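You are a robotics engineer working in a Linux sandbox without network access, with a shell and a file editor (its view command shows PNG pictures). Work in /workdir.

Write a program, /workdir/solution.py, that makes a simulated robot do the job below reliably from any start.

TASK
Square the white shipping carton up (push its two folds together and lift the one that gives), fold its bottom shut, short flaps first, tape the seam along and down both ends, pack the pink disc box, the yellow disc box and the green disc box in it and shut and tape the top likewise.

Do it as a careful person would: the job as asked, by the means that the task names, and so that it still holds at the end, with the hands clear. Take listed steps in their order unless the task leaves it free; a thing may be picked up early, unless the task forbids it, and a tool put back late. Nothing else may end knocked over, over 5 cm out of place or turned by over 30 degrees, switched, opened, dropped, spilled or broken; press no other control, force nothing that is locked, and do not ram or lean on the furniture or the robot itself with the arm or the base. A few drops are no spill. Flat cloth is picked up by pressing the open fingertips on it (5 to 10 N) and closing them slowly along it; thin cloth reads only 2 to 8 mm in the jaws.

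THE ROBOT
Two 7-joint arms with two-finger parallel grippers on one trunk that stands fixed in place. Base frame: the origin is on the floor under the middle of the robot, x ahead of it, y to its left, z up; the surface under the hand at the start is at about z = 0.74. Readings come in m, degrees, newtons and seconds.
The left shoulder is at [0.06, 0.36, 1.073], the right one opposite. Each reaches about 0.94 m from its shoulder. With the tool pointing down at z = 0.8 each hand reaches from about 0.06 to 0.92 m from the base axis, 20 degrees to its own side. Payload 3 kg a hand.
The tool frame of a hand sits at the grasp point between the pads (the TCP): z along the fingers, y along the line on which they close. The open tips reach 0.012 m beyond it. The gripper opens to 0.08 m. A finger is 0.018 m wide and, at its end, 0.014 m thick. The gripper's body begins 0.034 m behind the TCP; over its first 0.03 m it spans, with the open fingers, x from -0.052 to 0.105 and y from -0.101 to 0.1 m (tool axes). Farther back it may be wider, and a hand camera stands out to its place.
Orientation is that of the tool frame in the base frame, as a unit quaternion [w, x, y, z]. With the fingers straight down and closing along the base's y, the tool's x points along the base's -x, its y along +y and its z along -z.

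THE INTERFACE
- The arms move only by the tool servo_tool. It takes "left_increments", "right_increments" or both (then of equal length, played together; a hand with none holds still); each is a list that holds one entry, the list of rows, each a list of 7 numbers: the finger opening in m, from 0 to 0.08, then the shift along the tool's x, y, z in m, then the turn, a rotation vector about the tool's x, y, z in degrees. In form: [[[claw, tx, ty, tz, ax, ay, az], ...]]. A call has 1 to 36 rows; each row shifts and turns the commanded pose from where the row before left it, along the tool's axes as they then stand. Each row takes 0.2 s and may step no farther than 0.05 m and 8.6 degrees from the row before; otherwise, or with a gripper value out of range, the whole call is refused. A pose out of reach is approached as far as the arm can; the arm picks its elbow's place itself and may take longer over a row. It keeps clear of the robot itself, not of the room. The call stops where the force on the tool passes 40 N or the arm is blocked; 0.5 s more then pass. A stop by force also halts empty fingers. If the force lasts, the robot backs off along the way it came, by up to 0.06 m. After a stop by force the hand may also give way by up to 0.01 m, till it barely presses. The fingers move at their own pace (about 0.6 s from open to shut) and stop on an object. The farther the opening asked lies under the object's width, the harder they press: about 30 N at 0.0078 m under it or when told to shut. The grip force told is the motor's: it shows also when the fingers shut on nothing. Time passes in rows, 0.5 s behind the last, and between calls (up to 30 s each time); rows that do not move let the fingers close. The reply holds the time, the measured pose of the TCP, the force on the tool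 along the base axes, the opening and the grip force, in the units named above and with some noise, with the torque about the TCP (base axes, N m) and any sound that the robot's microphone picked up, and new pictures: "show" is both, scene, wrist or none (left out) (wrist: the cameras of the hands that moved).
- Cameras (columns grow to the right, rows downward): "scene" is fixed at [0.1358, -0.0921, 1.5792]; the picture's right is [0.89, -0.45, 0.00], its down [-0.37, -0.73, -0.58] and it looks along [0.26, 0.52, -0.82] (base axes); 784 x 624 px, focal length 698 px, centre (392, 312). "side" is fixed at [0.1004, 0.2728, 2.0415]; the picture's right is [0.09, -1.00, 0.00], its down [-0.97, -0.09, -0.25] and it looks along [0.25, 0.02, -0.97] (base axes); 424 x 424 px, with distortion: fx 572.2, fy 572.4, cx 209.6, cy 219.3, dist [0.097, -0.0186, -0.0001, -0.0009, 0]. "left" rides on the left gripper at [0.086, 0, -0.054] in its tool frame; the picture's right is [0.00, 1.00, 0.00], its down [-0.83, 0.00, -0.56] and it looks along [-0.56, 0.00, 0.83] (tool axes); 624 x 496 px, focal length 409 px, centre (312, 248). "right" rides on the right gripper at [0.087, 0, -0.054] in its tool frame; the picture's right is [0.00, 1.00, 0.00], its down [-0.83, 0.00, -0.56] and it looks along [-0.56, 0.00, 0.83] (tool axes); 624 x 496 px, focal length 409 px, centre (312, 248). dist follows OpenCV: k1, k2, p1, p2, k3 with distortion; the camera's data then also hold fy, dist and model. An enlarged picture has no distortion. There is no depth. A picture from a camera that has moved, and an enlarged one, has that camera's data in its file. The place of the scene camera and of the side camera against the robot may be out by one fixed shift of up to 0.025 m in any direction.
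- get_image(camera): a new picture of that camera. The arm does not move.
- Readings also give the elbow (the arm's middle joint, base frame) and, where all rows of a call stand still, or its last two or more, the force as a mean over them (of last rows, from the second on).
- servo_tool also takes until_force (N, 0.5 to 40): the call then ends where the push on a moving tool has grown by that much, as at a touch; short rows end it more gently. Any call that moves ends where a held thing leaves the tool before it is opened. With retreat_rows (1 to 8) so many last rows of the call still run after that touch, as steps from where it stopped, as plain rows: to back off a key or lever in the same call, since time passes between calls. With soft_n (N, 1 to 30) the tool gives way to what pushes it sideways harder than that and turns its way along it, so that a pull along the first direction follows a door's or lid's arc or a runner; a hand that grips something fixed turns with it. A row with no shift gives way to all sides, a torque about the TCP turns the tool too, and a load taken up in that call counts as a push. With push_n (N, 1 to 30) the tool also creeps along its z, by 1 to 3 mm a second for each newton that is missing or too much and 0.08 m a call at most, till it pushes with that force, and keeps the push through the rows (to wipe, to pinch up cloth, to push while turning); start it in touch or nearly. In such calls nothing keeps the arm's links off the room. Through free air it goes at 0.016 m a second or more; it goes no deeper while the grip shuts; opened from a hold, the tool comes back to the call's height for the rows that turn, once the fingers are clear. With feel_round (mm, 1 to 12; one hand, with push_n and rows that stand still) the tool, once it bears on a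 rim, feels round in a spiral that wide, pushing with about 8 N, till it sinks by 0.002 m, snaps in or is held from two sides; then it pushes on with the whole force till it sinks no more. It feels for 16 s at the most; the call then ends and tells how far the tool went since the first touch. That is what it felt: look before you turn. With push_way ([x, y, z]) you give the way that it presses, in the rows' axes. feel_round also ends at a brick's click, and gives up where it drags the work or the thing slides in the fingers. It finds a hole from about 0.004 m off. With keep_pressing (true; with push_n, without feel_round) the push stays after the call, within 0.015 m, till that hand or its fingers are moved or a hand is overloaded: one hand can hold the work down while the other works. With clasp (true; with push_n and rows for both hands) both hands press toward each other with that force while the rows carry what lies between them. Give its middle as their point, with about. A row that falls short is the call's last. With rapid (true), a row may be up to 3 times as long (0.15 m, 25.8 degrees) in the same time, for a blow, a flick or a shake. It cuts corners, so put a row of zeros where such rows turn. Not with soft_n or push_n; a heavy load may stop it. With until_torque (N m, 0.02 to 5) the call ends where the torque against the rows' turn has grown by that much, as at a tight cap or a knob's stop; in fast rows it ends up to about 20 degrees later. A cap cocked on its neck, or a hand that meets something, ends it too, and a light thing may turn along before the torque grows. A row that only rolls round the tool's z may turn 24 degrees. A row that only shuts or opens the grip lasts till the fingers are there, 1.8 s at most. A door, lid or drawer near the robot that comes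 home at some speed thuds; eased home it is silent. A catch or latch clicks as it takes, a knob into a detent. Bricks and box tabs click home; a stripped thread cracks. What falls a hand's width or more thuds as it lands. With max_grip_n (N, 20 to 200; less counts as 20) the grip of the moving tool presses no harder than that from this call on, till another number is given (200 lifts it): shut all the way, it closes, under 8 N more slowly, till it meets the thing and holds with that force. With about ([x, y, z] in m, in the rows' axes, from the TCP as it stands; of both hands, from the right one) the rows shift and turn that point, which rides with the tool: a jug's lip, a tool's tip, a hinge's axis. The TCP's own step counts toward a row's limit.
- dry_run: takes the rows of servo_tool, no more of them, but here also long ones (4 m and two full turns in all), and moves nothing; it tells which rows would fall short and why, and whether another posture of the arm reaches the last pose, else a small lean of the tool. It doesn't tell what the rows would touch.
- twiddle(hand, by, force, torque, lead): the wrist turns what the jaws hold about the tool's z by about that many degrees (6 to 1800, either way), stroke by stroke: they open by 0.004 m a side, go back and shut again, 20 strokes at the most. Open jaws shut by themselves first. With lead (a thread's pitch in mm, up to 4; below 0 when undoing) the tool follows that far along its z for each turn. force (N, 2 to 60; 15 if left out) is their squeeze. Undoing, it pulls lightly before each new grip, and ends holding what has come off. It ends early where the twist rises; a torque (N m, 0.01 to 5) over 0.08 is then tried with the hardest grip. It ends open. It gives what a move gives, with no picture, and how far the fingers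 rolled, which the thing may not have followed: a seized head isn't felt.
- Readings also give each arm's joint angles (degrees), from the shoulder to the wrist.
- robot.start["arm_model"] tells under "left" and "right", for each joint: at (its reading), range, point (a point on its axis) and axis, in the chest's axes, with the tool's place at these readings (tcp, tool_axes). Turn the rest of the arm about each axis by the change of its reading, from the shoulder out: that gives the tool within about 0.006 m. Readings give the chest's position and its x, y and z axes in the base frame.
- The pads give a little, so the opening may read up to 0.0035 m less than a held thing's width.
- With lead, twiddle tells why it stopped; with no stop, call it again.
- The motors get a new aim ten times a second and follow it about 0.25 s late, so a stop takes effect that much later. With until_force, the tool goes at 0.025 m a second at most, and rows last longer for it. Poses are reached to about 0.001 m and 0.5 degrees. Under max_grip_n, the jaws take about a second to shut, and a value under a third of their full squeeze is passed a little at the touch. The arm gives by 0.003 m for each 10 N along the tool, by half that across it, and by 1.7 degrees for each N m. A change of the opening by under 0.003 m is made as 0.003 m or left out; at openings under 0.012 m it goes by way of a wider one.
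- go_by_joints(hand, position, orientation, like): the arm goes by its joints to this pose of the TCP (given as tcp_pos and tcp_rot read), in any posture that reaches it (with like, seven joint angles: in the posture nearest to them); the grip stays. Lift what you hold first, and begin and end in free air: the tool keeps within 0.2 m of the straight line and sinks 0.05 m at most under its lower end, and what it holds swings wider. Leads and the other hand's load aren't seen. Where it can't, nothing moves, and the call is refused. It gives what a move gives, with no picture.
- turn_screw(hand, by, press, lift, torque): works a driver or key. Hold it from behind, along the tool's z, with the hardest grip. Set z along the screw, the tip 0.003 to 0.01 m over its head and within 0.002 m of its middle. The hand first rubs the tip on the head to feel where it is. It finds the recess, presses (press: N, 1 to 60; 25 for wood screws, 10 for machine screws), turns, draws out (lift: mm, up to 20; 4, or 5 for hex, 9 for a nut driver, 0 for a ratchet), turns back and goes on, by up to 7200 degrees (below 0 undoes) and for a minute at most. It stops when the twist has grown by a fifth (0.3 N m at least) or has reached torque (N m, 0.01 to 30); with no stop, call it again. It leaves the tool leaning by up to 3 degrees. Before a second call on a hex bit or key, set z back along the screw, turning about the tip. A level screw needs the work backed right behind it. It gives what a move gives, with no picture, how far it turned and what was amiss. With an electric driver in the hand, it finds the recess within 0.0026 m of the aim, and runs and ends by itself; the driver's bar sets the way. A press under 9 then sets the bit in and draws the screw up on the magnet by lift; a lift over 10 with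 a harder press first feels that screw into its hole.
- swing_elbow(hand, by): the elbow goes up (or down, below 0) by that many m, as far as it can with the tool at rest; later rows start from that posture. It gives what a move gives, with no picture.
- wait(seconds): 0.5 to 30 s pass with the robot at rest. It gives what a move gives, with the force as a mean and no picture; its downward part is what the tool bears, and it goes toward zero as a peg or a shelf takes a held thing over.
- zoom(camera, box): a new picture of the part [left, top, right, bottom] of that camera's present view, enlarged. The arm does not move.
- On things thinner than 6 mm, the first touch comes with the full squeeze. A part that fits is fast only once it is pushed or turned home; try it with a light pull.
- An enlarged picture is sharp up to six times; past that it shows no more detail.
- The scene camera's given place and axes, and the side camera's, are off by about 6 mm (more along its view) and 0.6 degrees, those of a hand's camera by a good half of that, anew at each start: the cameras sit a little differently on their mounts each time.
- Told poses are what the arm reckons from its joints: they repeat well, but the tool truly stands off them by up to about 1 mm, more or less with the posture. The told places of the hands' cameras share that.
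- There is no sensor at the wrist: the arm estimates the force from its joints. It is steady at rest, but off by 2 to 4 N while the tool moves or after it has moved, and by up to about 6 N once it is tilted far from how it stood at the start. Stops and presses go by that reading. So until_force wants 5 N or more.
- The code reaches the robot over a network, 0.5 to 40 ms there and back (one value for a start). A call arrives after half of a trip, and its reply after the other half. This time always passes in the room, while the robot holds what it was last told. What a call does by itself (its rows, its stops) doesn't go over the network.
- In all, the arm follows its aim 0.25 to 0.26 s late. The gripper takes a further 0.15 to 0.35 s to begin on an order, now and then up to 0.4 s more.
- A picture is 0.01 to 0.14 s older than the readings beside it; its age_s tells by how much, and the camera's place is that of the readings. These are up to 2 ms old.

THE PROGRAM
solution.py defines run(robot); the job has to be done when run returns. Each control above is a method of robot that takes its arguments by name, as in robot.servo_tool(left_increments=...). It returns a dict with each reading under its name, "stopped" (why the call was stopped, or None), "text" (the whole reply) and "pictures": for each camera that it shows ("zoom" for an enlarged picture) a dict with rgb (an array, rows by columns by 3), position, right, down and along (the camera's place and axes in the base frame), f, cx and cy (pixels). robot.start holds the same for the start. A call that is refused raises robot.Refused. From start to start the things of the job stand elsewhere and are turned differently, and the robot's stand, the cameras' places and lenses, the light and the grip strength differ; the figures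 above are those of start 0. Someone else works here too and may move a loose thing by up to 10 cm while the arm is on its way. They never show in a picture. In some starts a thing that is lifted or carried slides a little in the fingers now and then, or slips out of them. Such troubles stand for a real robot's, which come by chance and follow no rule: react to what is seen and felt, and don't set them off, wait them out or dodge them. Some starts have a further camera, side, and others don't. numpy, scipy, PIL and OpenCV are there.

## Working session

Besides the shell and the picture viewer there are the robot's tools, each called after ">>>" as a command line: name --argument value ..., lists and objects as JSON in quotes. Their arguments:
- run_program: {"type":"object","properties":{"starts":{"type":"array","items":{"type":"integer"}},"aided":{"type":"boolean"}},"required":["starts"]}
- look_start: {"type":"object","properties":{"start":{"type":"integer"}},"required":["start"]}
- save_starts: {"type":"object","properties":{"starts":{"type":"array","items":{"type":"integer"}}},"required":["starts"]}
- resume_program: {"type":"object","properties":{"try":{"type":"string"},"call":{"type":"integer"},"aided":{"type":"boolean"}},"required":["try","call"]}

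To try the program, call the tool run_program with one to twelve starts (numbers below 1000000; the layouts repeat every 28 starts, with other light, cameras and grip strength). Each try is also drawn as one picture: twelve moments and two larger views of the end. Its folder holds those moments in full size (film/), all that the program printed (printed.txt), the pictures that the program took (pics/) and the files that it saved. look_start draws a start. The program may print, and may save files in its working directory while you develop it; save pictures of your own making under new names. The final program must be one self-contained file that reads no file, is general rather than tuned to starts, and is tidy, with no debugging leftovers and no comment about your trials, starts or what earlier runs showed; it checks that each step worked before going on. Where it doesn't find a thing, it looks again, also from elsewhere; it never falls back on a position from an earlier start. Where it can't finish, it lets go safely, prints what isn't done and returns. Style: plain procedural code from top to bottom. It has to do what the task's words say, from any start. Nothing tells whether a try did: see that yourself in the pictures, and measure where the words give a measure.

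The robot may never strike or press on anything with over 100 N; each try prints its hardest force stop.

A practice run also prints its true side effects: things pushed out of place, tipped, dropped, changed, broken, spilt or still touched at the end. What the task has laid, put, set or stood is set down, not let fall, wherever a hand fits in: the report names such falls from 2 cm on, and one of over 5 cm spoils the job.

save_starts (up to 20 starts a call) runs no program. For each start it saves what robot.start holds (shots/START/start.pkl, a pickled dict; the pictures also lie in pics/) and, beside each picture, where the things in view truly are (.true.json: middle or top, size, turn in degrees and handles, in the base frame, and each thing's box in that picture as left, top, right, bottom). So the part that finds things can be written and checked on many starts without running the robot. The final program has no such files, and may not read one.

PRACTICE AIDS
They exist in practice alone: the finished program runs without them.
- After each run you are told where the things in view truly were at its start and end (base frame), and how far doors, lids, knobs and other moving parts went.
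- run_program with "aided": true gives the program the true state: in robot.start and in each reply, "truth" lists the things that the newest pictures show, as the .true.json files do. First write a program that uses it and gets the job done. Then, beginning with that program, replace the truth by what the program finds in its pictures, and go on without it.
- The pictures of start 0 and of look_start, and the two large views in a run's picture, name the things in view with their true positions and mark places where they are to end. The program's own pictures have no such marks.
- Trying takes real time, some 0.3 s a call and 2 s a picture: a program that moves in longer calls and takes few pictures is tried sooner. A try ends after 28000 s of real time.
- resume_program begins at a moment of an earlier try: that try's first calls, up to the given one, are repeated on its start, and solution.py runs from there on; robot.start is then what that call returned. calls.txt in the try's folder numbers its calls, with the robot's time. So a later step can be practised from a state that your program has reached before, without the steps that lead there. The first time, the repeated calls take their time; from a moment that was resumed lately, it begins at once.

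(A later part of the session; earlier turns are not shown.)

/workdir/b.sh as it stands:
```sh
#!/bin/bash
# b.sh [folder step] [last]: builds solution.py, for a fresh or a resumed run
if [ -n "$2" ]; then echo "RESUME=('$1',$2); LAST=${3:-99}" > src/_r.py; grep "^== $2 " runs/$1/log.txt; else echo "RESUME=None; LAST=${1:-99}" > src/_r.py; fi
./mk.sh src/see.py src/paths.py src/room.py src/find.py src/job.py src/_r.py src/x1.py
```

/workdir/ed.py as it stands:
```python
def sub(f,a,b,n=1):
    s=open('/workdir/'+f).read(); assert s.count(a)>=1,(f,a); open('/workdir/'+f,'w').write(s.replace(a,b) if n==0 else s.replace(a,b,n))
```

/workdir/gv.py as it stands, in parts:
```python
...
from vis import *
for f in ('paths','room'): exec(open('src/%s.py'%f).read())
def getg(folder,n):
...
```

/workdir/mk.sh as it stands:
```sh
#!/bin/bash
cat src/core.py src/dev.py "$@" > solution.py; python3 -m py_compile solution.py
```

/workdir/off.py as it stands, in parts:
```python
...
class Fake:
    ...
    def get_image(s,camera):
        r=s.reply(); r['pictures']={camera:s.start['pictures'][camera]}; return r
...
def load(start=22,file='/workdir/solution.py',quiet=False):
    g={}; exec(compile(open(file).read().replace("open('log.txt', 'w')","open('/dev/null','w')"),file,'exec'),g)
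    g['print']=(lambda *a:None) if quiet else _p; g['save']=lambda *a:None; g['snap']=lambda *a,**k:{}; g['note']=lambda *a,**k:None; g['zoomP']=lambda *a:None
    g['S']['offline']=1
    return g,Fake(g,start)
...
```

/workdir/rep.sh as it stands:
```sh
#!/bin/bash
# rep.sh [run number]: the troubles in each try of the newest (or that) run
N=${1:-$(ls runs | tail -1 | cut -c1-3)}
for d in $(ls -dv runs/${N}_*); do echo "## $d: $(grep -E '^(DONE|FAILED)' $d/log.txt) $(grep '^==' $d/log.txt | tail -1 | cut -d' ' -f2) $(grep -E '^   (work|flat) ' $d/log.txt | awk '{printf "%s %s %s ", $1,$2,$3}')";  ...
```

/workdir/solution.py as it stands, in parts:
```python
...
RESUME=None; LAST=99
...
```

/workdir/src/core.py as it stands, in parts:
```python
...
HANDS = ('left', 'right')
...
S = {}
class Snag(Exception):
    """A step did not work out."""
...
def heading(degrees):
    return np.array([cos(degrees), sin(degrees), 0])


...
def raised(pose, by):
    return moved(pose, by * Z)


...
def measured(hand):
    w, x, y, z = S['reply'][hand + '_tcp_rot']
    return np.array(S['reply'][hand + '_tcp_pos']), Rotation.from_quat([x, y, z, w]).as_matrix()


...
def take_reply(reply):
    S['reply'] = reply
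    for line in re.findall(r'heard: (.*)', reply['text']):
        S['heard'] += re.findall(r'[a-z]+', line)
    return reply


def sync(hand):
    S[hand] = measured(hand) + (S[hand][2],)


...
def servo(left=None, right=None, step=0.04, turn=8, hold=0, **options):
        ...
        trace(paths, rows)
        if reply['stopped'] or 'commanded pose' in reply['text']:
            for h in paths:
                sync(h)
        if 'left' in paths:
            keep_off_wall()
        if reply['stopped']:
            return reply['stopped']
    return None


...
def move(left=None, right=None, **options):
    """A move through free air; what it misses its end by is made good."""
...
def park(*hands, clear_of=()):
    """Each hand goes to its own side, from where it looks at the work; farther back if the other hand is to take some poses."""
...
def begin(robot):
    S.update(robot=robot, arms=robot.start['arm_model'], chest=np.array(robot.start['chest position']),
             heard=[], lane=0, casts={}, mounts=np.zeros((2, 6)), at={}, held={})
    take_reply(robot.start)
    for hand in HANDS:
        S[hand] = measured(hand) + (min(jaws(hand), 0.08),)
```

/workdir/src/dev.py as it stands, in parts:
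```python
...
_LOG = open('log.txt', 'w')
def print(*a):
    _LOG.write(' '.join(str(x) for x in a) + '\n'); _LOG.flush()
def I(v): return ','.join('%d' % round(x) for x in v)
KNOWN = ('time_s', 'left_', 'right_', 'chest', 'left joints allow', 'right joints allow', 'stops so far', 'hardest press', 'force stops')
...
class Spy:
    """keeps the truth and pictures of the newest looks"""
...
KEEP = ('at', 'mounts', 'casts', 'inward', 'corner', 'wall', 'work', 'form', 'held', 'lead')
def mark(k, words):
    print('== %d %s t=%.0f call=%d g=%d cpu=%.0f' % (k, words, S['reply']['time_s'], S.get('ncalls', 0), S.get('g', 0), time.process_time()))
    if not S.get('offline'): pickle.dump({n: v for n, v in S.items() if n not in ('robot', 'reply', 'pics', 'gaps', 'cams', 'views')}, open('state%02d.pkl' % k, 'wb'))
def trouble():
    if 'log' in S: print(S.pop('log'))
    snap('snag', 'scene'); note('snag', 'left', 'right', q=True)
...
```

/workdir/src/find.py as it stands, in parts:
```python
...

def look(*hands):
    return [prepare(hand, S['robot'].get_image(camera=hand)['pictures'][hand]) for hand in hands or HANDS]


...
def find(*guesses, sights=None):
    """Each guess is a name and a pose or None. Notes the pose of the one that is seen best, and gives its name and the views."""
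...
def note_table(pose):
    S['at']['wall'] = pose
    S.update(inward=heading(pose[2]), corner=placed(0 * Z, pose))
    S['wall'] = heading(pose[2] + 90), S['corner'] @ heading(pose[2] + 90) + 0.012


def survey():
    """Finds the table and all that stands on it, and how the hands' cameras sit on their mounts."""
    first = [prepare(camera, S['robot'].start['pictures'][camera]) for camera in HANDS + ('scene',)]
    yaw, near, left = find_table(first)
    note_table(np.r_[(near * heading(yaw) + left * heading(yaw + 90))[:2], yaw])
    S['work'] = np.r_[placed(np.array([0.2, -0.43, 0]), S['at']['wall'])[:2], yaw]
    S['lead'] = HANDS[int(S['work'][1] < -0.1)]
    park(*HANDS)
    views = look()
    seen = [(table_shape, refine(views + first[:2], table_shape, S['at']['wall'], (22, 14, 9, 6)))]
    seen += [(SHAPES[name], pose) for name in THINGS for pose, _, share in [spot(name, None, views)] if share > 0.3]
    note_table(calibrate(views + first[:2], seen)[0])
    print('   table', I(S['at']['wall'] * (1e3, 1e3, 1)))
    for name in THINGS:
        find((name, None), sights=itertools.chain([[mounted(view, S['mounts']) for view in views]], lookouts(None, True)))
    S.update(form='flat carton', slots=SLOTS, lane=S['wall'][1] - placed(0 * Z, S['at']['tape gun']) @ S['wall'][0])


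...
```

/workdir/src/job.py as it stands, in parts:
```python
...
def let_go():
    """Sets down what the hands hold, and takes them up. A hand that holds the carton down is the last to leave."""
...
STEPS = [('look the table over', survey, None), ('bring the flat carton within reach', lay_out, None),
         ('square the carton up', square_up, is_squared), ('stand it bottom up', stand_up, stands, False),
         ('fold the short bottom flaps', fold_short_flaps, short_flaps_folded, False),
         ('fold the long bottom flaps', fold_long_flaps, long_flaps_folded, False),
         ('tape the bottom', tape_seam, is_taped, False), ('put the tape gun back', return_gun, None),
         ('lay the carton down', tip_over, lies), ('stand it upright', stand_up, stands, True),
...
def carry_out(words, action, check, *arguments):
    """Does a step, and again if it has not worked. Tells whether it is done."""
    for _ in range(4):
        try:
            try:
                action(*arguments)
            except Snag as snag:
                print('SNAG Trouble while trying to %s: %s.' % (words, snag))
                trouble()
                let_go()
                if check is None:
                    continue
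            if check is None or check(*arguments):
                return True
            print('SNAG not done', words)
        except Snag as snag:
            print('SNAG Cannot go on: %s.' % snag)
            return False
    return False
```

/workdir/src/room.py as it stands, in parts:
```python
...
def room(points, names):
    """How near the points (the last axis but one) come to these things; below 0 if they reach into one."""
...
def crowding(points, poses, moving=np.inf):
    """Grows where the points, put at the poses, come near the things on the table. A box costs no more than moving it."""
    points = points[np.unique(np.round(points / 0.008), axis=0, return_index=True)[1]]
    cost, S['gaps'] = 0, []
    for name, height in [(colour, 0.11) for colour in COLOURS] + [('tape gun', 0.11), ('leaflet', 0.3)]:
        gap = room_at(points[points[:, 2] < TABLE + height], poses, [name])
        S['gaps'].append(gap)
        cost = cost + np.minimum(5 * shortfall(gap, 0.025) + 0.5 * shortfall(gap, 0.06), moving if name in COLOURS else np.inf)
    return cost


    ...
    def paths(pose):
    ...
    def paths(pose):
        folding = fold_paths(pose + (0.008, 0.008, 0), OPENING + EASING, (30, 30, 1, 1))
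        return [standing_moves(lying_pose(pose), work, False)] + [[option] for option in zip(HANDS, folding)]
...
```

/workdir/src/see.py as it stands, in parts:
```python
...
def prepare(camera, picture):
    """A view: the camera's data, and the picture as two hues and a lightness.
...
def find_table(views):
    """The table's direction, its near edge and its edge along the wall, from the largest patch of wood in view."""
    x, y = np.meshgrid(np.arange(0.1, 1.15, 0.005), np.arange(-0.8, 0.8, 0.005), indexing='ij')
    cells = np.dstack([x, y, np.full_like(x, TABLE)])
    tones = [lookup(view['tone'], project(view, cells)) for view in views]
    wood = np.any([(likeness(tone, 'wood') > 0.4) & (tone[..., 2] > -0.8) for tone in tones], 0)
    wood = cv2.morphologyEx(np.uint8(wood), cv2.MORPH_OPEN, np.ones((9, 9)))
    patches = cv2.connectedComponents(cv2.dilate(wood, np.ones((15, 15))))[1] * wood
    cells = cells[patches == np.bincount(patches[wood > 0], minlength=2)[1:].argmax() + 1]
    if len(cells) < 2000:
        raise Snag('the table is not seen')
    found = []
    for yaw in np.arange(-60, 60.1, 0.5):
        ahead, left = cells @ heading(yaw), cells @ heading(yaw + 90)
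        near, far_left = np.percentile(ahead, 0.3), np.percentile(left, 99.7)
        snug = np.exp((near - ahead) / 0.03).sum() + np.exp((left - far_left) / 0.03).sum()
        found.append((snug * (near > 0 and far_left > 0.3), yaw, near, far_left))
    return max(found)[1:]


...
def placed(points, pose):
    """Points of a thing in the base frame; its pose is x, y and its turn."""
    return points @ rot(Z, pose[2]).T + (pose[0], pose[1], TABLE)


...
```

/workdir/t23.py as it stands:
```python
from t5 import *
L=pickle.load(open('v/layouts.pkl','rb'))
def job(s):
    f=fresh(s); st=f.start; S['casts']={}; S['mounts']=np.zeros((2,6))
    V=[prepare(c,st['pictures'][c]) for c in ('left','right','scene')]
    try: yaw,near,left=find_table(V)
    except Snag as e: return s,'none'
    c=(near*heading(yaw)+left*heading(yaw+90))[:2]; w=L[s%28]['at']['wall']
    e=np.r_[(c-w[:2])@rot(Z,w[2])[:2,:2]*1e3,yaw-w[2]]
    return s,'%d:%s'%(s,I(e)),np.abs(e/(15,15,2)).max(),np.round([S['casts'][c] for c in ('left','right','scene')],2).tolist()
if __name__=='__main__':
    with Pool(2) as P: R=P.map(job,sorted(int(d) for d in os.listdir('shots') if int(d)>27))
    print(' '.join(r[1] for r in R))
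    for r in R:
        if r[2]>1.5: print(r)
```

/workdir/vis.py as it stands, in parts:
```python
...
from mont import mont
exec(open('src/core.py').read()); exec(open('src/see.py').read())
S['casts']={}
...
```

```bash
cd /workdir && python3 - <<'E'
from ed import sub
import re
sub('src/room.py','''    cost, S['gaps'] = 0, []
''','''    cost = 0
    S['gaps'] = []
''')
sub('src/job.py','''                print('SNAG Trouble while trying to %s: %s.' % (words, snag))
''','''                print('Trouble while trying to %s: %s.' % (words, snag))
''')
sub('src/job.py','''            except Snag as snag:
                print('Trouble''','''            except (Snag, S['robot'].Refused) as snag:
                print('Trouble''')
sub('src/job.py','''            print('SNAG not done', words)
        except Snag as snag:
            print('SNAG Cannot go on: %s.' % snag)
            return False
    return False''','''            print('It has not worked to %s.' % words)
        except (Snag, S['robot'].Refused) as snag:
            print('Cannot go on: %s.' % snag)
            return False
    return False


def run(robot):
    begin(robot)
    to_do = list(STEPS)
    RESUMING(robot, to_do)
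    try:
        while to_do and carry_out(*to_do[0]):
            del to_do[0]
    except Exception as error:
        print('Cannot go on: %r.' % error)
        CRASHED()
    try:
        if to_do:
            let_go()
        if 'work' in S:
            park(*HANDS)
    except (Snag, robot.Refused) as snag:
        print('The hands stay where they are: %s.' % snag)
    print('Not done: %s.' % '; '.join(words for words, *_ in to_do) if to_do else 'The carton is packed and taped.')''')
sub('src/job.py','''    for _ in range(4):
        try:
            try:''','''    if not mark(words): return False
    for _ in range(4):
        try:
            try:''')
sub('src/core.py','''heard=[], lane=0,''','''heard=[], wall=(Y, 9.0), lane=0,''')
sub('src/find.py','''    first = [prepare(camera, S['robot'].start['pictures'][camera]) for camera in HANDS + ('scene',)]
    yaw, near, left = find_table(first)
    note_table(np.r_[(near * heading(yaw) + left * heading(yaw + 90))[:2], yaw])
    S['work'] = np.r_[placed(np.array([0.2, -0.43, 0]), S['at']['wall'])[:2], yaw]
''','''    first = look(*HANDS, 'scene')
    table = find_table(first)
    if table is None:
        move(*(raised(S[hand], 0.05) for hand in HANDS))
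        raise Snag('the table is not seen')
    note_table(table)
    S['work'] = np.r_[placed(np.array([0.2, -0.43, 0]), table)[:2], table[2]]
''')
sub('src/find.py','''def look(*hands):
    return [prepare(hand, S['robot'].get_image(camera=hand)['pictures'][hand]) for hand in hands or HANDS]''','''def look(*cameras):
    return [prepare(camera, S['robot'].get_image(camera=camera)['pictures'][camera]) for camera in cameras or HANDS]''')
sub('src/see.py','''    """The table's direction, its near edge and its edge along the wall, from the largest patch of wood in view."""''','''    """The table's near corner at the wall and its direction, from the largest patch of wood in view. None if there is too little."""''')
sub('src/see.py','''        raise Snag('the table is not seen')
''','''        return None
''')
sub('src/see.py','''        found.append((snug * (near > 0 and far_left > 0.3), yaw, near, far_left))
    return max(found)[1:]''','''        found.append((snug * (near > 0 and far_left > 0.3), *(near * heading(yaw) + far_left * heading(yaw + 90))[:2], yaw))
    return np.array(max(found)[1:])''')
pat=re.compile(r"^\s*(trace\(|trace_plan\(|note\(|judge\(|trouble\(\)|gun_check\(\)|print\('   |print\('SNAG elbow|print\(S\.pop|S\['dbg'\]|S\['log'\]|S\['gaps'\]|RESUMING|CRASHED|if not mark)")
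for f in ('core','see','paths','room','find','job'):
    L=open('src/%s.py'%f).read().split('\n')
    L=[l+'  # dev' if pat.match(l) and not l.endswith('# dev') else l for l in L]
    open('src/%s.py'%f,'w').write('\n'.join(L))
open('src/x1.py','w').write('''

def RESUMING(robot, to_do):
    S['k'] = -1
    if RESUME:
        folder, first = RESUME
        S.update(pickle.load(open('/workdir/runs/%s/state%02d.pkl' % (folder, first), 'rb'))); take_reply(robot.start)
        for h in HANDS:
            if np.linalg.norm(measured(h)[0] - S[h][0]) > 0.005: sync(h)
        del to_do[:first]; S['k'] = first - 1
    S['robot'] = Spy(robot)
def CRASHED():
    import traceback; print('SNAG', traceback.format_exc())
_begin = begin
def begin(robot):
    if RESUME:
        s0 = pickle.load(open('/workdir/shots/0/start.pkl', 'rb'))
        for k in ('arm_model', 'chest position'): robot.start.setdefault(k, s0[k])
    _begin(robot)
''')
sub('src/dev.py','''def mark(k, words):
''','''def mark(words):
    k = S['k'] = S['k'] + 1
    if k > LAST: return False
''')
sub('src/dev.py','''open('state%02d.pkl' % k, 'wb'))
''','''open('state%02d.pkl' % k, 'wb'))
    return True
''')
sub('src/dev.py','''    _LOG.write(' '.join(str(x) for x in a) + '\\n'); _LOG.flush()''','''    t = ' '.join(str(x) for x in a)
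    if t.startswith(('Trouble', 'It has not', 'Cannot', 'The hands stay')): t = 'SNAG ' + t
    if t.startswith('Not done'): t = 'FAILED ' + t[10:].split(';')[0]
    if t.startswith('The carton is packed'): t = 'DONE t=%.0f' % S['reply']['time_s']
    _LOG.write(t + '\\n'); _LOG.flush()''')
open('fin.sh','w').write('''#!/bin/bash
# builds the final, self-contained solution.py
cat src/head.py src/core.py src/see.py src/paths.py src/room.py src/find.py src/job.py | grep -v '  # dev$' > solution.py; python3 -m py_compile solution.py && cp solution.py v/final.py
''')
open('src/head.py','w').write('''"""Squares a flat carton up, folds and tapes its bottom, packs three disc boxes, and folds and tapes its top.

Things are found by fitting their shapes to the edges in the pictures of the hands' cameras. The pose of a thing is its x, y and
turn on the table; that of a hand is its place, axes and opening. STEPS, at the end, lists the job with a check for each step.
S holds what is known so far: the hands' commanded poses, the last reply, and under 'at' the pose of each thing.
"""
''')
E
chmod +x fin.sh; ./fin.sh; grep -c "# dev" src/*.py; python3 -m pyflakes solution.py 2>&1 | head; sed -i 's/yaw,near,left=find_table(V)/tb=find_table(V); yaw=tb[2]; near=tb[:2]@heading(yaw)[:2]; left=tb[:2]@heading(yaw+90)[:2]/' t5.py t23.py; sed -i 's/^    try: tb=/    tb=/; /except Snag as e: return s/d' t23.py; python3 - <<'E'
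import ast,builtins,re
src=open('/workdir/solution.py').read(); T=ast.parse(src)
defs=set()
for n in ast.walk(T):
    if isinstance(n,(ast.FunctionDef,ast.ClassDef)): defs.add(n.name)
    if isinstance(n,ast.Name) and isinstance(n.ctx,ast.Store): defs.add(n.id)
    if isinstance(n,ast.arg): defs.add(n.arg)
    if isinstance(n,ast.alias): defs.add(n.asname or n.name)
    if isinstance(n,ast.ExceptHandler) and n.name: defs.add(n.name)
used={n.id for n in ast.walk(T) if isinstance(n,ast.Name) and isinstance(n.ctx,ast.Load)}
print('undefined',used-defs-set(dir(builtins))); print('unused',defs-used); print(len(src.split('\n')), max(map(len,src.split('\n'))), sum(len(l)>130 for l in src.split('\n')))
E
```

```text
src/_r.py:0
src/core.py:3
src/dev.py:0
src/find.py:5
src/head.py:0
src/job.py:22
src/paths.py:0
src/room.py:4
src/see.py:0
src/truth.py:0
src/x1.py:0
src/x2.py:0
python3.13: No module named pyflakes
undefined set()
unused {'_', 'run'}
1930 157 26
```

```bash
cd /workdir && ./b.sh && python3 sim.py 24 | cut -c1-200 && ./b.sh
```

```text
24 ok 39s | W 552,97,0 0.3+0.1 F 494,55,0 0.8+0.9 R24 R25 | 
```

>>> run_program --starts '[56,57,58,59,60,61,62,63,64,65,70,81]' --aided true

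```text
start 56: the program ran to its end; ended at 1061 s after 425 calls; force stops 0; side effects: none; picture: runs/096_start56/film.png
truly, at the start (base frame, m): white shipping carton middle [0.442, 0.258, 0.741], turned -80.0 degrees; disc box middle [0.413, 0.495, 0.778], turned -157.0 degrees; white shipping carton inside top [0.398, 0.25, 0.813], turned -80.0 degrees; disc box middle [0.524, 0.452, 0.778], turned 118.0 degrees; disc box middle [0.592, 0.553, 0.778], turned 82.0 degrees; white shipping carton back wall middle [0.466, 0.12, 0.75], turned to 178.0 degrees (shut 90.0, open 0.0); white shipping carton right wall middle [0.471, 0.09, 0.744], turned to 2.0 degrees (shut 90.0, open 0.0); white shipping carton back top flap middle [0.55, 0.135, 0.75], turned to 0.0 degrees (shut 90.0, open 0.0); red tape gun middle [0.47, -0.082, 0.769], turned -4.0 degrees; white shipping carton right bottom flap middle [0.39, 0.077, 0.744], turned to -0.0 degrees (shut 90.0, open 0.0); white shipping carton back bottom flap middle [0.382, 0.106, 0.75], turned to 0.0 degrees (shut 90.0, open 0.0); white shipping carton front top flap middle [0.526, 0.273, 0.741], turned to 0.0 degrees (shut 90.0, open 0.0); white shipping carton front bottom flap middle [0.358, 0.243, 0.741], turned to 0.0 degrees (shut 90.0, open 0.0); white shipping carton left wall middle [0.437, 0.288, 0.747], turned to 2.0 degrees (shut 90.0, open 0.0); leaflet middle [0.724, 0.256, 0.873], turned -87.0 degrees; white shipping carton left top flap middle [0.517, 0.302, 0.747], turned to 0.0 degrees (shut 90.0, open 0.0)
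truly, at the end (base frame, m): white shipping carton middle [0.442, 0.203, 0.791], turned 1.0 degrees; white shipping carton inside top [0.444, 0.132, 0.747], turned 1.0 degrees; disc box middle [0.493, 0.106, 0.784], turned -179.0 degrees; white shipping carton back top flap middle [0.445, 0.096, 0.841], turned to 90.1 degrees (shut 90.0, open 0.0); white shipping carton left top flap middle [0.378, 0.13, 0.838], turned to 90.0 degrees (shut 90.0, open 0.0); white shipping carton front top flap middle [0.443, 0.168, 0.841], turned to 90.3 degrees (shut 90.0, open 0.0); white shipping carton back wall middle [0.446, 0.06, 0.791], turned to 90.2 degrees (shut 90.0, open 0.0); white shipping carton right top flap middle [0.51, 0.133, 0.838], turned to 90.0 degrees (shut 90.0, open 0.0); white shipping carton left wall middle [0.343, 0.129, 0.791], turned to 89.8 degrees (shut 90.0, open 0.0)
truly, parts that move: white shipping carton back wall turns from 90 (shut) to 0 (open) degrees: 178 at the start, 48.8 to 178 on the way, 90.2 at the end; white shipping carton right wall turns from 90 (shut) to 0 (open) degrees: 2 at the start, 2 to 131.2 on the way, 89.8 at the end; white shipping carton back top flap turns from 90 (shut) to 0 (open) degrees: 0 at the start, -108.7 to 90.3 on the way, 90.1 at the end; white shipping carton right bottom flap turns from 90 (shut) to 0 (open) degrees: -0 at the start, -0 to 108.6 on the way, 89.7 at the end; white shipping carton back bottom flap turns from 90 (shut) to 0 (open) degrees: 0 at the start, -1.6 to 90.3 on the way, 90 at the end; white shipping carton front top flap turns from 90 (shut) to 0 (open) degrees: 0 at the start, -107.7 to 90.3 on the way, 90.3 at the end; white shipping carton front bottom flap turns from 90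 (shut) to 0 (open) degrees: 0 at the start, -1.5 to 90.3 on the way, 90 at the end; white shipping carton left wall turns from 90 (shut) to 0 (open) degrees: 2 at the start, 2 to 131.2 on the way, 89.8 at the end

start 57: the program ran to its end; ended at 1026 s after 406 calls; force stops 0; side effects: none; picture: runs/096_start57/film.png
truly, at the start (base frame, m): white shipping carton middle [0.634, 0.234, 0.741], turned -99.0 degrees; disc box middle [0.47, 0.375, 0.778], turned 111.0 degrees; white shipping carton inside top [0.59, 0.241, 0.813], turned -99.0 degrees; disc box middle [0.609, 0.514, 0.778], turned -98.0 degrees; disc box middle [0.548, 0.405, 0.778], turned 112.0 degrees; white shipping carton right wall middle [0.608, 0.066, 0.744], turned to 2.0 degrees (shut 90.0, open 0.0); white shipping carton back wall middle [0.613, 0.096, 0.75], turned to 178.0 degrees (shut 90.0, open 0.0); white shipping carton right top flap middle [0.689, 0.054, 0.744], turned to -0.0 degrees (shut 90.0, open 0.0); white shipping carton right bottom flap middle [0.527, 0.078, 0.744], turned to -0.0 degrees (shut 90.0, open 0.0); white shipping carton back top flap middle [0.697, 0.083, 0.75], turned to 0.0 degrees (shut 90.0, open 0.0); white shipping carton back bottom flap middle [0.528, 0.109, 0.75], turned to 0.0 degrees (shut 90.0, open 0.0); red tape gun middle [0.688, -0.159, 0.769], turned -5.0 degrees; white shipping carton front top flap middle [0.718, 0.221, 0.741], turned to 0.0 degrees (shut 90.0, open 0.0); white shipping carton front bottom flap middle [0.549, 0.247, 0.741], turned to 0.0 degrees (shut 90.0, open 0.0); white shipping carton left wall middle [0.638, 0.264, 0.747], turned to 2.0 degrees (shut 90.0, open 0.0); white shipping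 carton left top flap middle [0.719, 0.252, 0.747], turned to 0.0 degrees (shut 90.0, open 0.0)
truly, at the end (base frame, m): white shipping carton middle [0.55, 0.177, 0.791], turned 0.0 degrees; disc box middle [0.599, 0.133, 0.784], turned 180.0 degrees; white shipping carton inside top [0.55, 0.106, 0.747], turned 0.0 degrees; disc box middle [0.596, 0.078, 0.784], turned -180.0 degrees; disc box middle [0.502, 0.131, 0.784], turned 180.0 degrees; white shipping carton back top flap middle [0.55, 0.07, 0.841], turned to 90.1 degrees (shut 90.0, open 0.0); white shipping carton left top flap middle [0.484, 0.106, 0.838], turned to 90.0 degrees (shut 90.0, open 0.0); white shipping carton front top flap middle [0.55, 0.142, 0.841], turned to 90.3 degrees (shut 90.0, open 0.0); white shipping carton back wall middle [0.55, 0.034, 0.791], turned to 90.2 degrees (shut 90.0, open 0.0); white shipping carton right top flap middle [0.616, 0.106, 0.838], turned to 90.0 degrees (shut 90.0, open 0.0); white shipping carton left wall middle [0.449, 0.106, 0.791], turned to 89.8 degrees (shut 90.0, open 0.0)
truly, parts that move: white shipping carton right wall turns from 90 (shut) to 0 (open) degrees: 2 at the start, 2 to 131.2 on the way, 89.8 at the end; white shipping carton back wall turns from 90 (shut) to 0 (open) degrees: 178 at the start, 48.8 to 178 on the way, 90.2 at the end; white shipping carton right top flap turns from 90 (shut) to 0 (open) degrees: -0 at the start, -0 to 101.8 on the way, 90 at the end; white shipping carton right bottom flap turns from 90 (shut) to 0 (open) degrees: -0 at the start, -0 to 106.4 on the way, 89.7 at the end; white shipping carton back top flap turns from 90 (shut) to 0 (open) degrees: 0 at the start, -106.9 to 90.4 on the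 way, 90.1 at the end; white shipping carton back bottom flap turns from 90 (shut) to 0 (open) degrees: 0 at the start, -1.8 to 90.3 on the way, 90 at the end; white shipping carton front top flap turns from 90 (shut) to 0 (open) degrees: 0 at the start, -108.7 to 90.3 on the way, 90.3 at the end; white shipping carton front bottom flap turns from 90 (shut) to 0 (open) degrees: 0 at the start, -1.5 to 90.3 on the way, 90 at the end

start 58: the program ran to its end; ended at 1111 s after 493 calls; force stops 0; side effects: none; picture: runs/096_start58/film.png
truly, at the start (base frame, m): white shipping carton middle [0.553, 0.167, 0.741], turned -88.0 degrees; disc box middle [0.604, 0.334, 0.778], turned 118.0 degrees; white shipping carton inside top [0.508, 0.165, 0.813], turned -88.0 degrees; disc box middle [0.476, 0.361, 0.778], turned 31.0 degrees; disc box middle [0.737, 0.425, 0.778], turned 119.0 degrees; white shipping carton back bottom flap middle [0.473, 0.024, 0.75], turned to 0.0 degrees (shut 90.0, open 0.0); white shipping carton back wall middle [0.558, 0.027, 0.75], turned to 178.0 degrees (shut 90.0, open 0.0); white shipping carton right bottom flap middle [0.477, -0.006, 0.744], turned to -0.0 degrees (shut 90.0, open 0.0); white shipping carton right wall middle [0.559, -0.003, 0.744], turned to 2.0 degrees (shut 90.0, open 0.0); white shipping carton front bottom flap middle [0.468, 0.164, 0.741], turned to 0.0 degrees (shut 90.0, open 0.0); white shipping carton left bottom flap middle [0.47, 0.194, 0.747], turned to 0.0 degrees (shut 90.0, open 0.0); white shipping carton left wall middle [0.552, 0.197, 0.747], turned to 2.0 degrees (shut 90.0, open 0.0); white shipping carton back top flap middle [0.643, 0.03, 0.75], turned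 to 0.0 degrees (shut 90.0, open 0.0); white shipping carton right top flap middle [0.641, 0.0, 0.744], turned to -0.0 degrees (shut 90.0, open 0.0); white shipping carton front top flap middle [0.638, 0.17, 0.741], turned to 0.0 degrees (shut 90.0, open 0.0); white shipping carton left top flap middle [0.634, 0.2, 0.747], turned to 0.0 degrees (shut 90.0, open 0.0)
truly, at the end (base frame, m): white shipping carton middle [0.554, 0.162, 0.791], turned 0.0 degrees; disc box middle [0.599, 0.117, 0.784], turned 180.0 degrees; white shipping carton inside top [0.555, 0.09, 0.747], turned 0.0 degrees; disc box middle [0.598, 0.06, 0.784], turned 175.0 degrees; disc box middle [0.504, 0.118, 0.784], turned 180.0 degrees; white shipping carton back top flap middle [0.555, 0.044, 0.866], turned to 45.7 degrees (shut 90.0, open 0.0); white shipping carton front top flap middle [0.554, 0.137, 0.867], turned to 44.1 degrees (shut 90.0, open 0.0); white shipping carton left top flap middle [0.489, 0.09, 0.84], turned to 86.3 degrees (shut 90.0, open 0.0); white shipping carton right top flap middle [0.621, 0.091, 0.84], turned to 86.5 degrees (shut 90.0, open 0.0); white shipping carton back wall middle [0.555, 0.018, 0.791], turned to 90.2 degrees (shut 90.0, open 0.0); white shipping carton left wall middle [0.453, 0.089, 0.791], turned to 89.8 degrees (shut 90.0, open 0.0)
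truly, parts that move: white shipping carton back bottom flap turns from 90 (shut) to 0 (open) degrees: 0 at the start, -1.7 to 90.3 on the way, 90 at the end; white shipping carton back wall turns from 90 (shut) to 0 (open) degrees: 178 at the start, 47.5 to 178 on the way, 90.2 at the end; white shipping carton right bottom flap turns from 90 (shut) to 0 (open) degrees: -0 at the start, -0 to 109.5 on the way, 89.7 at the end; white shipping carton right wall turns from 90 (shut) to 0 (open) degrees: 2 at the start, 2 to 132.5 on the way, 89.8 at the end; white shipping carton front bottom flap turns from 90 (shut) to 0 (open) degrees: 0 at the start, -1.5 to 90.3 on the way, 90 at the end; white shipping carton left bottom flap turns from 90 (shut) to 0 (open) degrees: 0 at the start, 0 to 107.4 on the way, 89.7 at the end; white shipping carton left wall turns from 90 (shut) to 0 (open) degrees: 2 at the start, 2 to 132.5 on the way, 89.8 at the end; white shipping carton back top flap turns from 90 (shut) to 0 (open) degrees: 0 at the start, -105.8 to 90.3 on the way, 45.7 at the end

start 59: the program ran to its end; ended at 1065 s after 430 calls; force stops 0; side effects: none; picture: runs/096_start59/film.png
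truly, at the start (base frame, m): white shipping carton middle [0.543, 0.175, 0.741], turned -128.0 degrees; disc box middle [0.402, 0.461, 0.778], turned 150.0 degrees; white shipping carton inside top [0.508, 0.202, 0.813], turned -128.0 degrees; disc box middle [0.523, 0.417, 0.778], turned -158.0 degrees; disc box middle [0.632, 0.428, 0.778], turned 103.0 degrees; white shipping carton back wall middle [0.458, 0.064, 0.75], turned to 178.0 degrees (shut 90.0, open 0.0); white shipping carton back top flap middle [0.526, 0.012, 0.75], turned to 0.0 degrees (shut 90.0, open 0.0); white shipping carton right top flap middle [0.505, -0.01, 0.744], turned to -0.0 degrees (shut 90.0, open 0.0); white shipping carton back bottom flap middle [0.39, 0.116, 0.75], turned to 0.0 degrees (shut 90.0, open 0.0); white shipping carton front top flap middle [0.611, 0.123, 0.741], turned to 0.0 degrees (shut 90.0, open 0.0); white shipping carton left wall middle [0.561, 0.199, 0.747], turned to 2.0 degrees (shut 90.0, open 0.0); white shipping carton left top flap middle [0.626, 0.149, 0.747], turned to 0.0 degrees (shut 90.0, open 0.0); white shipping carton front bottom flap middle [0.475, 0.227, 0.741], turned to 0.0 degrees (shut 90.0, open 0.0); white shipping carton left bottom flap middle [0.496, 0.249, 0.747], turned to 0.0 degrees (shut 90.0, open 0.0); red tape gun middle [0.52, -0.197, 0.769], turned 3.0 degrees; leaflet middle [0.798, 0.211, 0.873], turned -96.0 degrees
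truly, at the end (base frame, m): white shipping carton middle [0.503, 0.167, 0.791], turned 7.0 degrees; white shipping carton inside top [0.512, 0.096, 0.747], turned 7.0 degrees; disc box middle [0.562, 0.076, 0.784], turned 7.0 degrees; disc box middle [0.465, 0.119, 0.784], turned -173.0 degrees; white shipping carton back top flap middle [0.516, 0.06, 0.841], turned to 90.1 degrees (shut 90.0, open 0.0); white shipping carton left top flap middle [0.446, 0.088, 0.838], turned to 90.0 degrees (shut 90.0, open 0.0); white shipping carton front top flap middle [0.507, 0.132, 0.841], turned to 90.3 degrees (shut 90.0, open 0.0); white shipping carton back wall middle [0.52, 0.025, 0.791], turned to 90.2 degrees (shut 90.0, open 0.0); white shipping carton right top flap middle [0.577, 0.104, 0.838], turned to 90.0 degrees (shut 90.0, open 0.0); white shipping carton left wall middle [0.411, 0.084, 0.791], turned to 89.8 degrees (shut 90.0, open 0.0)
truly, parts that move: white shipping carton back wall turns from 90 (shut) to 0 (open) degrees: 178 at the start, 49 to 178 on the way, 90.2 at the end; white shipping carton back top flap turns from 90 (shut) to 0 (open) degrees: 0 at the start, -106 to 90.4 on the way, 90.1 at the end; white shipping carton right top flap turns from 90 (shut) to 0 (open) degrees: -0 at the start, -0 to 101 on the way, 90 at the end; white shipping carton back bottom flap turns from 90 (shut) to 0 (open) degrees: 0 at the start, -1.5 to 90.3 on the way, 90 at the end; white shipping carton front top flap turns from 90 (shut) to 0 (open) degrees: 0 at the start, -106.9 to 90.3 on the way, 90.3 at the end; white shipping carton left wall turns from 90 (shut) to 0 (open) degrees: 2 at the start, 2 to 131 on the way, 89.8 at the end; white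 shipping carton left top flap turns from 90 (shut) to 0 (open) degrees: 0 at the start, 0 to 101.7 on the way, 90 at the end; white shipping carton front bottom flap turns from 90 (shut) to 0 (open) degrees: 0 at the start, -1.5 to 90.3 on the way, 90 at the end

start 60: the program ran to its end; ended at 1066 s after 427 calls; force stops 0; side effects: none; picture: runs/096_start60/film.png
truly, at the start (base frame, m): disc box middle [0.506, 0.516, 0.778], turned 111.0 degrees; white shipping carton inside top [0.62, 0.213, 0.813], turned -165.0 degrees; disc box middle [0.417, 0.399, 0.778], turned -114.0 degrees; disc box middle [0.689, 0.491, 0.778], turned 152.0 degrees; white shipping carton right top flap middle [0.489, 0.047, 0.744], turned to -0.0 degrees (shut 90.0, open 0.0); white shipping carton back top flap middle [0.519, 0.051, 0.75], turned to 0.0 degrees (shut 90.0, open 0.0); white shipping carton right wall middle [0.467, 0.126, 0.744], turned to 2.0 degrees (shut 90.0, open 0.0); white shipping carton back wall middle [0.497, 0.134, 0.75], turned to 178.0 degrees (shut 90.0, open 0.0); white shipping carton right bottom flap middle [0.447, 0.205, 0.744], turned to -0.0 degrees (shut 90.0, open 0.0); white shipping carton back bottom flap middle [0.475, 0.216, 0.75], turned to 0.0 degrees (shut 90.0, open 0.0); red tape gun middle [0.589, -0.136, 0.769], turned 10.0 degrees; white shipping carton front top flap middle [0.654, 0.087, 0.741], turned to 0.0 degrees (shut 90.0, open 0.0); white shipping carton front bottom flap middle [0.61, 0.252, 0.741], turned to 0.0 degrees (shut 90.0, open 0.0); white shipping carton left bottom flap middle [0.64, 0.257, 0.747], turned to 0.0 degrees (shut 90.0, open 0.0); white shipping carton left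 top flap middle [0.682, 0.098, 0.747], turned to 0.0 degrees (shut 90.0, open 0.0); white shipping carton left wall middle [0.661, 0.178, 0.747], turned to 2.0 degrees (shut 90.0, open 0.0)
truly, at the end (base frame, m): white shipping carton middle [0.522, 0.194, 0.791], turned 1.0 degrees; disc box middle [0.571, 0.152, 0.784], turned 1.0 degrees; white shipping carton inside top [0.524, 0.122, 0.747], turned 1.0 degrees; disc box middle [0.571, 0.096, 0.784], turned 0.0 degrees; disc box middle [0.481, 0.149, 0.784], turned 3.0 degrees; white shipping carton back top flap middle [0.525, 0.086, 0.841], turned to 90.1 degrees (shut 90.0, open 0.0); white shipping carton left top flap middle [0.458, 0.12, 0.838], turned to 90.0 degrees (shut 90.0, open 0.0); white shipping carton front top flap middle [0.523, 0.158, 0.841], turned to 90.3 degrees (shut 90.0, open 0.0); white shipping carton back wall middle [0.526, 0.05, 0.791], turned to 90.1 degrees (shut 90.0, open 0.0); white shipping carton right top flap middle [0.59, 0.124, 0.838], turned to 90.0 degrees (shut 90.0, open 0.0); white shipping carton left wall middle [0.422, 0.119, 0.791], turned to 89.9 degrees (shut 90.0, open 0.0)
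truly, parts that move: white shipping carton right top flap turns from 90 (shut) to 0 (open) degrees: -0 at the start, -0 to 101.8 on the way, 90 at the end; white shipping carton back top flap turns from 90 (shut) to 0 (open) degrees: 0 at the start, -107.8 to 90.3 on the way, 90.1 at the end; white shipping carton right wall turns from 90 (shut) to 0 (open) degrees: 2 at the start, 2 to 131.1 on the way, 89.9 at the end; white shipping carton back wall turns from 90 (shut) to 0 (open) degrees: 178 at the start, 48.9 to 178 on the way, 90.1 at the end; white shipping carton right bottom flap turns from 90 (shut) to 0 (open) degrees: -0 at the start, -0 to 108.7 on the way, 89.7 at the end; white shipping carton back bottom flap turns from 90 (shut) to 0 (open) degrees: 0 at the start, -1.8 to 90.4 on the way, 90 at the end; white shipping carton front top flap turns from 90 (shut) to 0 (open) degrees: 0 at the start, -107.9 to 90.3 on the way, 90.3 at the end; white shipping carton front bottom flap turns from 90 (shut) to 0 (open) degrees: 0 at the start, -1.5 to 90.3 on the way, 90 at the end

start 61: the program ran to its end; ended at 1274 s after 516 calls; force stops 0; side effects: none; picture: runs/096_start61/film.png
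truly, at the start (base frame, m): white shipping carton middle [0.45, 0.295, 0.741], turned -58.0 degrees; disc box middle [0.44, 0.49, 0.778], turned -171.0 degrees; white shipping carton inside top [0.412, 0.272, 0.813], turned -58.0 degrees; disc box middle [0.562, 0.467, 0.778], turned -57.0 degrees; disc box middle [0.529, 0.583, 0.778], turned -122.0 degrees; white shipping carton back bottom flap middle [0.452, 0.131, 0.75], turned to 0.0 degrees (shut 90.0, open 0.0); white shipping carton right bottom flap middle [0.47, 0.108, 0.744], turned to -0.0 degrees (shut 90.0, open 0.0); white shipping carton back wall middle [0.524, 0.176, 0.75], turned to 178.0 degrees (shut 90.0, open 0.0); white shipping carton left wall middle [0.434, 0.321, 0.747], turned to 2.0 degrees (shut 90.0, open 0.0); white shipping carton right wall middle [0.54, 0.151, 0.744], turned to 2.0 degrees (shut 90.0, open 0.0); white shipping carton left bottom flap middle [0.365, 0.277, 0.747], turned to 0.0 degrees (shut 90.0, open 0.0); white shipping carton left top flap middle [0.504, 0.364, 0.747], turned to 0.0 degrees (shut 90.0, open 0.0); white shipping carton front bottom flap middle [0.378, 0.25, 0.741], turned to 0.0 degrees (shut 90.0, open 0.0); white shipping carton back top flap middle [0.597, 0.222, 0.75], turned to 0.0 degrees (shut 90.0, open 0.0); white shipping carton front top flap middle [0.523, 0.34, 0.741], turned to 0.0 degrees (shut 90.0, open 0.0); white shipping carton right top flap middle [0.61, 0.194, 0.744], turned to -0.0 degrees (shut 90.0, open 0.0)
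truly, at the end (base frame, m): white shipping carton middle [0.519, 0.195, 0.791], turned 2.0 degrees; white shipping carton inside top [0.521, 0.123, 0.747], turned 2.0 degrees; disc box middle [0.569, 0.099, 0.784], turned 2.0 degrees; white shipping carton back top flap middle [0.522, 0.087, 0.841], turned to 90.2 degrees (shut 90.0, open 0.0); white shipping carton left top flap middle [0.455, 0.122, 0.838], turned to 90.0 degrees (shut 90.0, open 0.0); white shipping carton front top flap middle [0.52, 0.159, 0.841], turned to 90.3 degrees (shut 90.0, open 0.0); white shipping carton back wall middle [0.523, 0.052, 0.791], turned to 90.2 degrees (shut 90.0, open 0.0); white shipping carton right top flap middle [0.587, 0.125, 0.838], turned to 90.0 degrees (shut 90.0, open 0.0); white shipping carton left wall middle [0.419, 0.12, 0.791], turned to 89.8 degrees (shut 90.0, open 0.0)
truly, parts that move: white shipping carton back bottom flap turns from 90 (shut) to 0 (open) degrees: 0 at the start, -1.8 to 90.3 on the way, 90 at the end; white shipping carton right bottom flap turns from 90 (shut) to 0 (open) degrees: -0 at the start, -0 to 106.2 on the way, 89.7 at the end; white shipping carton back wall turns from 90 (shut) to 0 (open) degrees: 178 at the start, 48.4 to 178 on the way, 90.2 at the end; white shipping carton left wall turns from 90 (shut) to 0 (open) degrees: 2 at the start, 2 to 131.6 on the way, 89.8 at the end; white shipping carton right wall turns from 90 (shut) to 0 (open) degrees: 2 at the start, 2 to 131.6 on the way, 89.8 at the end; white shipping carton left bottom flap turns from 90 (shut) to 0 (open) degrees: 0 at the start, 0 to 108.1 on the way, 89.7 at the end; white shipping carton left top flap turns from 90 (shut) to 0 (open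) degrees: 0 at the start, 0 to 100.9 on the way, 90 at the end; white shipping carton front bottom flap turns from 90 (shut) to 0 (open) degrees: 0 at the start, -1.5 to 90.3 on the way, 90 at the end

start 62: the program ran to its end; ended at 110 s after 63 calls; force stops 0; side effects: none; picture: runs/096_start62/film.png
truly, at the start (base frame, m): white shipping carton middle [0.515, 0.25, 0.741], turned -8.0 degrees; disc box middle [0.685, 0.446, 0.778], turned -130.0 degrees; white shipping carton inside top [0.509, 0.206, 0.813], turned -8.0 degrees; disc box middle [0.575, 0.428, 0.778], turned -130.0 degrees; disc box middle [0.475, 0.501, 0.778], turned -166.0 degrees; white shipping carton left top flap middle [0.497, 0.336, 0.747], turned to 0.0 degrees (shut 90.0, open 0.0); white shipping carton front top flap middle [0.527, 0.335, 0.742], turned to 0.0 degrees (shut 90.0, open 0.0); white shipping carton left wall middle [0.485, 0.255, 0.747], turned to 2.0 degrees (shut 90.0, open 0.0); white shipping carton left bottom flap middle [0.473, 0.174, 0.747], turned to 0.0 degrees (shut 90.0, open 0.0); white shipping carton front bottom flap middle [0.503, 0.166, 0.741], turned to 0.0 degrees (shut 90.0, open 0.0); white shipping carton back top flap middle [0.666, 0.315, 0.75], turned to 0.0 degrees (shut 90.0, open 0.0); white shipping carton back bottom flap middle [0.641, 0.146, 0.75], turned to 0.0 degrees (shut 90.0, open 0.0); red tape gun middle [0.626, -0.116, 0.769], turned 23.0 degrees; white shipping carton right top flap middle [0.695, 0.307, 0.744], turned to -0.0 degrees (shut 90.0, open 0.0); white shipping carton back wall middle [0.653, 0.23, 0.75], turned to 178.0 degrees (shut 90.0, open 0.0)
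truly, at the end (base frame, m): white shipping carton middle [0.515, 0.25, 0.741], turned -8.0 degrees; disc box middle [0.685, 0.446, 0.778], turned -130.0 degrees; white shipping carton inside top [0.509, 0.206, 0.813], turned -8.0 degrees; disc box middle [0.575, 0.428, 0.778], turned -130.0 degrees; disc box middle [0.475, 0.501, 0.778], turned -166.0 degrees
truly, parts that move: white shipping carton left top flap turns from 90 (shut) to 0 (open) degrees: 0 at the start, 0 to 0 on the way, 0 at the end; white shipping carton front top flap turns from 90 (shut) to 0 (open) degrees: 0 at the start, 0 to 0 on the way, 0 at the end; white shipping carton left wall turns from 90 (shut) to 0 (open) degrees: 2 at the start, 2 to 2 on the way, 2 at the end; white shipping carton left bottom flap turns from 90 (shut) to 0 (open) degrees: 0 at the start, 0 to 0 on the way, 0 at the end; white shipping carton front bottom flap turns from 90 (shut) to 0 (open) degrees: 0 at the start, 0 to 0 on the way, 0 at the end; white shipping carton back top flap turns from 90 (shut) to 0 (open) degrees: 0 at the start, 0 to 0 on the way, 0 at the end; white shipping carton back bottom flap turns from 90 (shut) to 0 (open) degrees: 0 at the start, 0 to 0 on the way, 0 at the end; white shipping carton right top flap turns from 90 (shut) to 0 (open) degrees: -0 at the start, -0 to -0 on the way, -0 at the end

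start 63: the program ran to its end; ended at 1065 s after 423 calls; force stops 0; side effects: none; picture: runs/096_start63/film.png
truly, at the start (base frame, m): white shipping carton middle [0.516, 0.202, 0.741], turned -111.0 degrees; disc box middle [0.455, 0.417, 0.778], turned -142.0 degrees; white shipping carton inside top [0.475, 0.218, 0.813], turned -111.0 degrees; disc box middle [0.604, 0.479, 0.778], turned 47.0 degrees; disc box middle [0.446, 0.505, 0.778], turned 14.0 degrees; white shipping carton back top flap middle [0.546, 0.041, 0.75], turned to 0.0 degrees (shut 90.0, open 0.0); white shipping carton right top flap middle [0.532, 0.014, 0.744], turned to -0.0 degrees (shut 90.0, open 0.0); white shipping carton front top flap middle [0.596, 0.172, 0.741], turned to 0.0 degrees (shut 90.0, open 0.0); white shipping carton left top flap middle [0.604, 0.201, 0.747], turned to 0.0 degrees (shut 90.0, open 0.0); white shipping carton back wall middle [0.466, 0.072, 0.75], turned to 178.0 degrees (shut 90.0, open 0.0); white shipping carton right wall middle [0.455, 0.044, 0.744], turned to 2.0 degrees (shut 90.0, open 0.0); leaflet middle [0.778, 0.261, 0.873], turned -84.0 degrees; red tape gun middle [0.606, -0.166, 0.769], turned -4.0 degrees; white shipping carton left wall middle [0.527, 0.23, 0.747], turned to 2.0 degrees (shut 90.0, open 0.0); white shipping carton back bottom flap middle [0.386, 0.103, 0.75], turned to 0.0 degrees (shut 90.0, open 0.0); white shipping carton right bottom flap middle [0.379, 0.073, 0.744], turned to -0.0 degrees (shut 90.0, open 0.0)
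truly, at the end (base frame, m): white shipping carton middle [0.514, 0.152, 0.791], turned 1.0 degrees; disc box middle [0.561, 0.107, 0.784], turned 1.0 degrees; white shipping carton inside top [0.515, 0.08, 0.747], turned 1.0 degrees; disc box middle [0.564, 0.053, 0.784], turned 1.0 degrees; disc box middle [0.468, 0.106, 0.784], turned 0.0 degrees; white shipping carton back top flap middle [0.516, 0.044, 0.841], turned to 90.1 degrees (shut 90.0, open 0.0); white shipping carton left top flap middle [0.449, 0.079, 0.838], turned to 90.0 degrees (shut 90.0, open 0.0); white shipping carton front top flap middle [0.515, 0.116, 0.841], turned to 90.3 degrees (shut 90.0, open 0.0); white shipping carton back wall middle [0.517, 0.008, 0.791], turned to 90.2 degrees (shut 90.0, open 0.0); white shipping carton right top flap middle [0.581, 0.081, 0.838], turned to 90.0 degrees (shut 90.0, open 0.0); white shipping carton left wall middle [0.414, 0.078, 0.791], turned to 89.8 degrees (shut 90.0, open 0.0)
truly, parts that move: white shipping carton back top flap turns from 90 (shut) to 0 (open) degrees: 0 at the start, -107.4 to 90.3 on the way, 90.1 at the end; white shipping carton right top flap turns from 90 (shut) to 0 (open) degrees: -0 at the start, -0 to 101.1 on the way, 90 at the end; white shipping carton front top flap turns from 90 (shut) to 0 (open) degrees: 0 at the start, -107.7 to 90.3 on the way, 90.3 at the end; white shipping carton left top flap turns from 90 (shut) to 0 (open) degrees: 0 at the start, 0 to 99.5 on the way, 90 at the end; white shipping carton back wall turns from 90 (shut) to 0 (open) degrees: 178 at the start, 49 to 178 on the way, 90.2 at the end; white shipping carton right wall turns from 90 (shut) to 0 (open) degrees: 2 at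 the start, 2 to 131 on the way, 89.8 at the end; white shipping carton left wall turns from 90 (shut) to 0 (open) degrees: 2 at the start, 2 to 131 on the way, 89.8 at the end; white shipping carton back bottom flap turns from 90 (shut) to 0 (open) degrees: 0 at the start, -1.8 to 90.3 on the way, 90 at the end

start 64: the program ran to its end; ended at 1250 s after 493 calls; force stops 0; side effects: none; picture: runs/096_start64/film.png
truly, at the start (base frame, m): white shipping carton middle [0.673, -0.295, 0.741], turned -132.0 degrees; disc box middle [0.757, -0.081, 0.778], turned 158.0 degrees; white shipping carton inside top [0.64, -0.265, 0.813], turned -132.0 degrees; disc box middle [0.874, -0.2, 0.778], turned 93.0 degrees; disc box middle [0.912, -0.094, 0.778], turned -53.0 degrees; white shipping carton right bottom flap middle [0.499, -0.366, 0.744], turned to -0.0 degrees (shut 90.0, open 0.0); white shipping carton back bottom flap middle [0.516, -0.342, 0.75], turned to 0.0 degrees (shut 90.0, open 0.0); white shipping carton right wall middle [0.559, -0.421, 0.744], turned to 2.0 degrees (shut 90.0, open 0.0); white shipping carton back wall middle [0.58, -0.399, 0.75], turned to 178.0 degrees (shut 90.0, open 0.0); white shipping carton right top flap middle [0.62, -0.476, 0.744], turned to -0.0 degrees (shut 90.0, open 0.0); white shipping carton back top flap middle [0.643, -0.456, 0.75], turned to 0.0 degrees (shut 90.0, open 0.0); red tape gun middle [0.492, -0.641, 0.769], turned -49.0 degrees; white shipping carton front bottom flap middle [0.61, -0.238, 0.741], turned to 0.0 degrees (shut 90.0, open 0.0); white shipping carton left bottom flap middle [0.633, -0.218, 0.747], turned to 0.0 degrees (shut 90.0, open 0.0); white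 shipping carton left wall middle [0.694, -0.273, 0.747], turned to 2.0 degrees (shut 90.0, open 0.0); white shipping carton front top flap middle [0.737, -0.353, 0.741], turned to 0.0 degrees (shut 90.0, open 0.0)
truly, at the end (base frame, m): white shipping carton middle [0.638, -0.189, 0.791], turned -12.0 degrees; disc box middle [0.677, -0.241, 0.784], turned -12.0 degrees; white shipping carton inside top [0.623, -0.259, 0.747], turned -12.0 degrees; disc box middle [0.665, -0.297, 0.784], turned 169.0 degrees; disc box middle [0.584, -0.224, 0.784], turned -11.0 degrees; white shipping carton front top flap middle [0.63, -0.224, 0.841], turned to 90.3 degrees (shut 90.0, open 0.0); white shipping carton left top flap middle [0.562, -0.245, 0.838], turned to 89.9 degrees (shut 90.0, open 0.0); white shipping carton back top flap middle [0.622, -0.295, 0.841], turned to 90.1 degrees (shut 90.0, open 0.0); white shipping carton right top flap middle [0.691, -0.274, 0.838], turned to 89.9 degrees (shut 90.0, open 0.0); white shipping carton left wall middle [0.527, -0.239, 0.791], turned to 87.3 degrees (shut 90.0, open 0.0); white shipping carton back wall middle [0.615, -0.33, 0.791], turned to 92.7 degrees (shut 90.0, open 0.0)
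truly, parts that move: white shipping carton right bottom flap turns from 90 (shut) to 0 (open) degrees: -0 at the start, -0 to 105.1 on the way, 89.7 at the end; white shipping carton back bottom flap turns from 90 (shut) to 0 (open) degrees: 0 at the start, -2 to 90.3 on the way, 90 at the end; white shipping carton right wall turns from 90 (shut) to 0 (open) degrees: 2 at the start, 2 to 130.9 on the way, 87.3 at the end; white shipping carton back wall turns from 90 (shut) to 0 (open) degrees: 178 at the start, 49.1 to 178 on the way, 92.7 at the end; white shipping carton right top flap turns from 90 (shut) to 0 (open) degrees: -0 at the start, -0 to 101.8 on the way, 89.9 at the end; white shipping carton back top flap turns from 90 (shut) to 0 (open) degrees: 0 at the start, -108.9 to 90.4 on the way, 90.1 at the end; white shipping carton front bottom flap turns from 90 (shut) to 0 (open) degrees: 0 at the start, -1.5 to 90.3 on the way, 90 at the end; white shipping carton left bottom flap turns from 90 (shut) to 0 (open) degrees: 0 at the start, 0 to 108.6 on the way, 89.7 at the end

start 65: the program ran to its end; ended at 1161 s after 490 calls; force stops 0; side effects: none; picture: runs/096_start65/film.png
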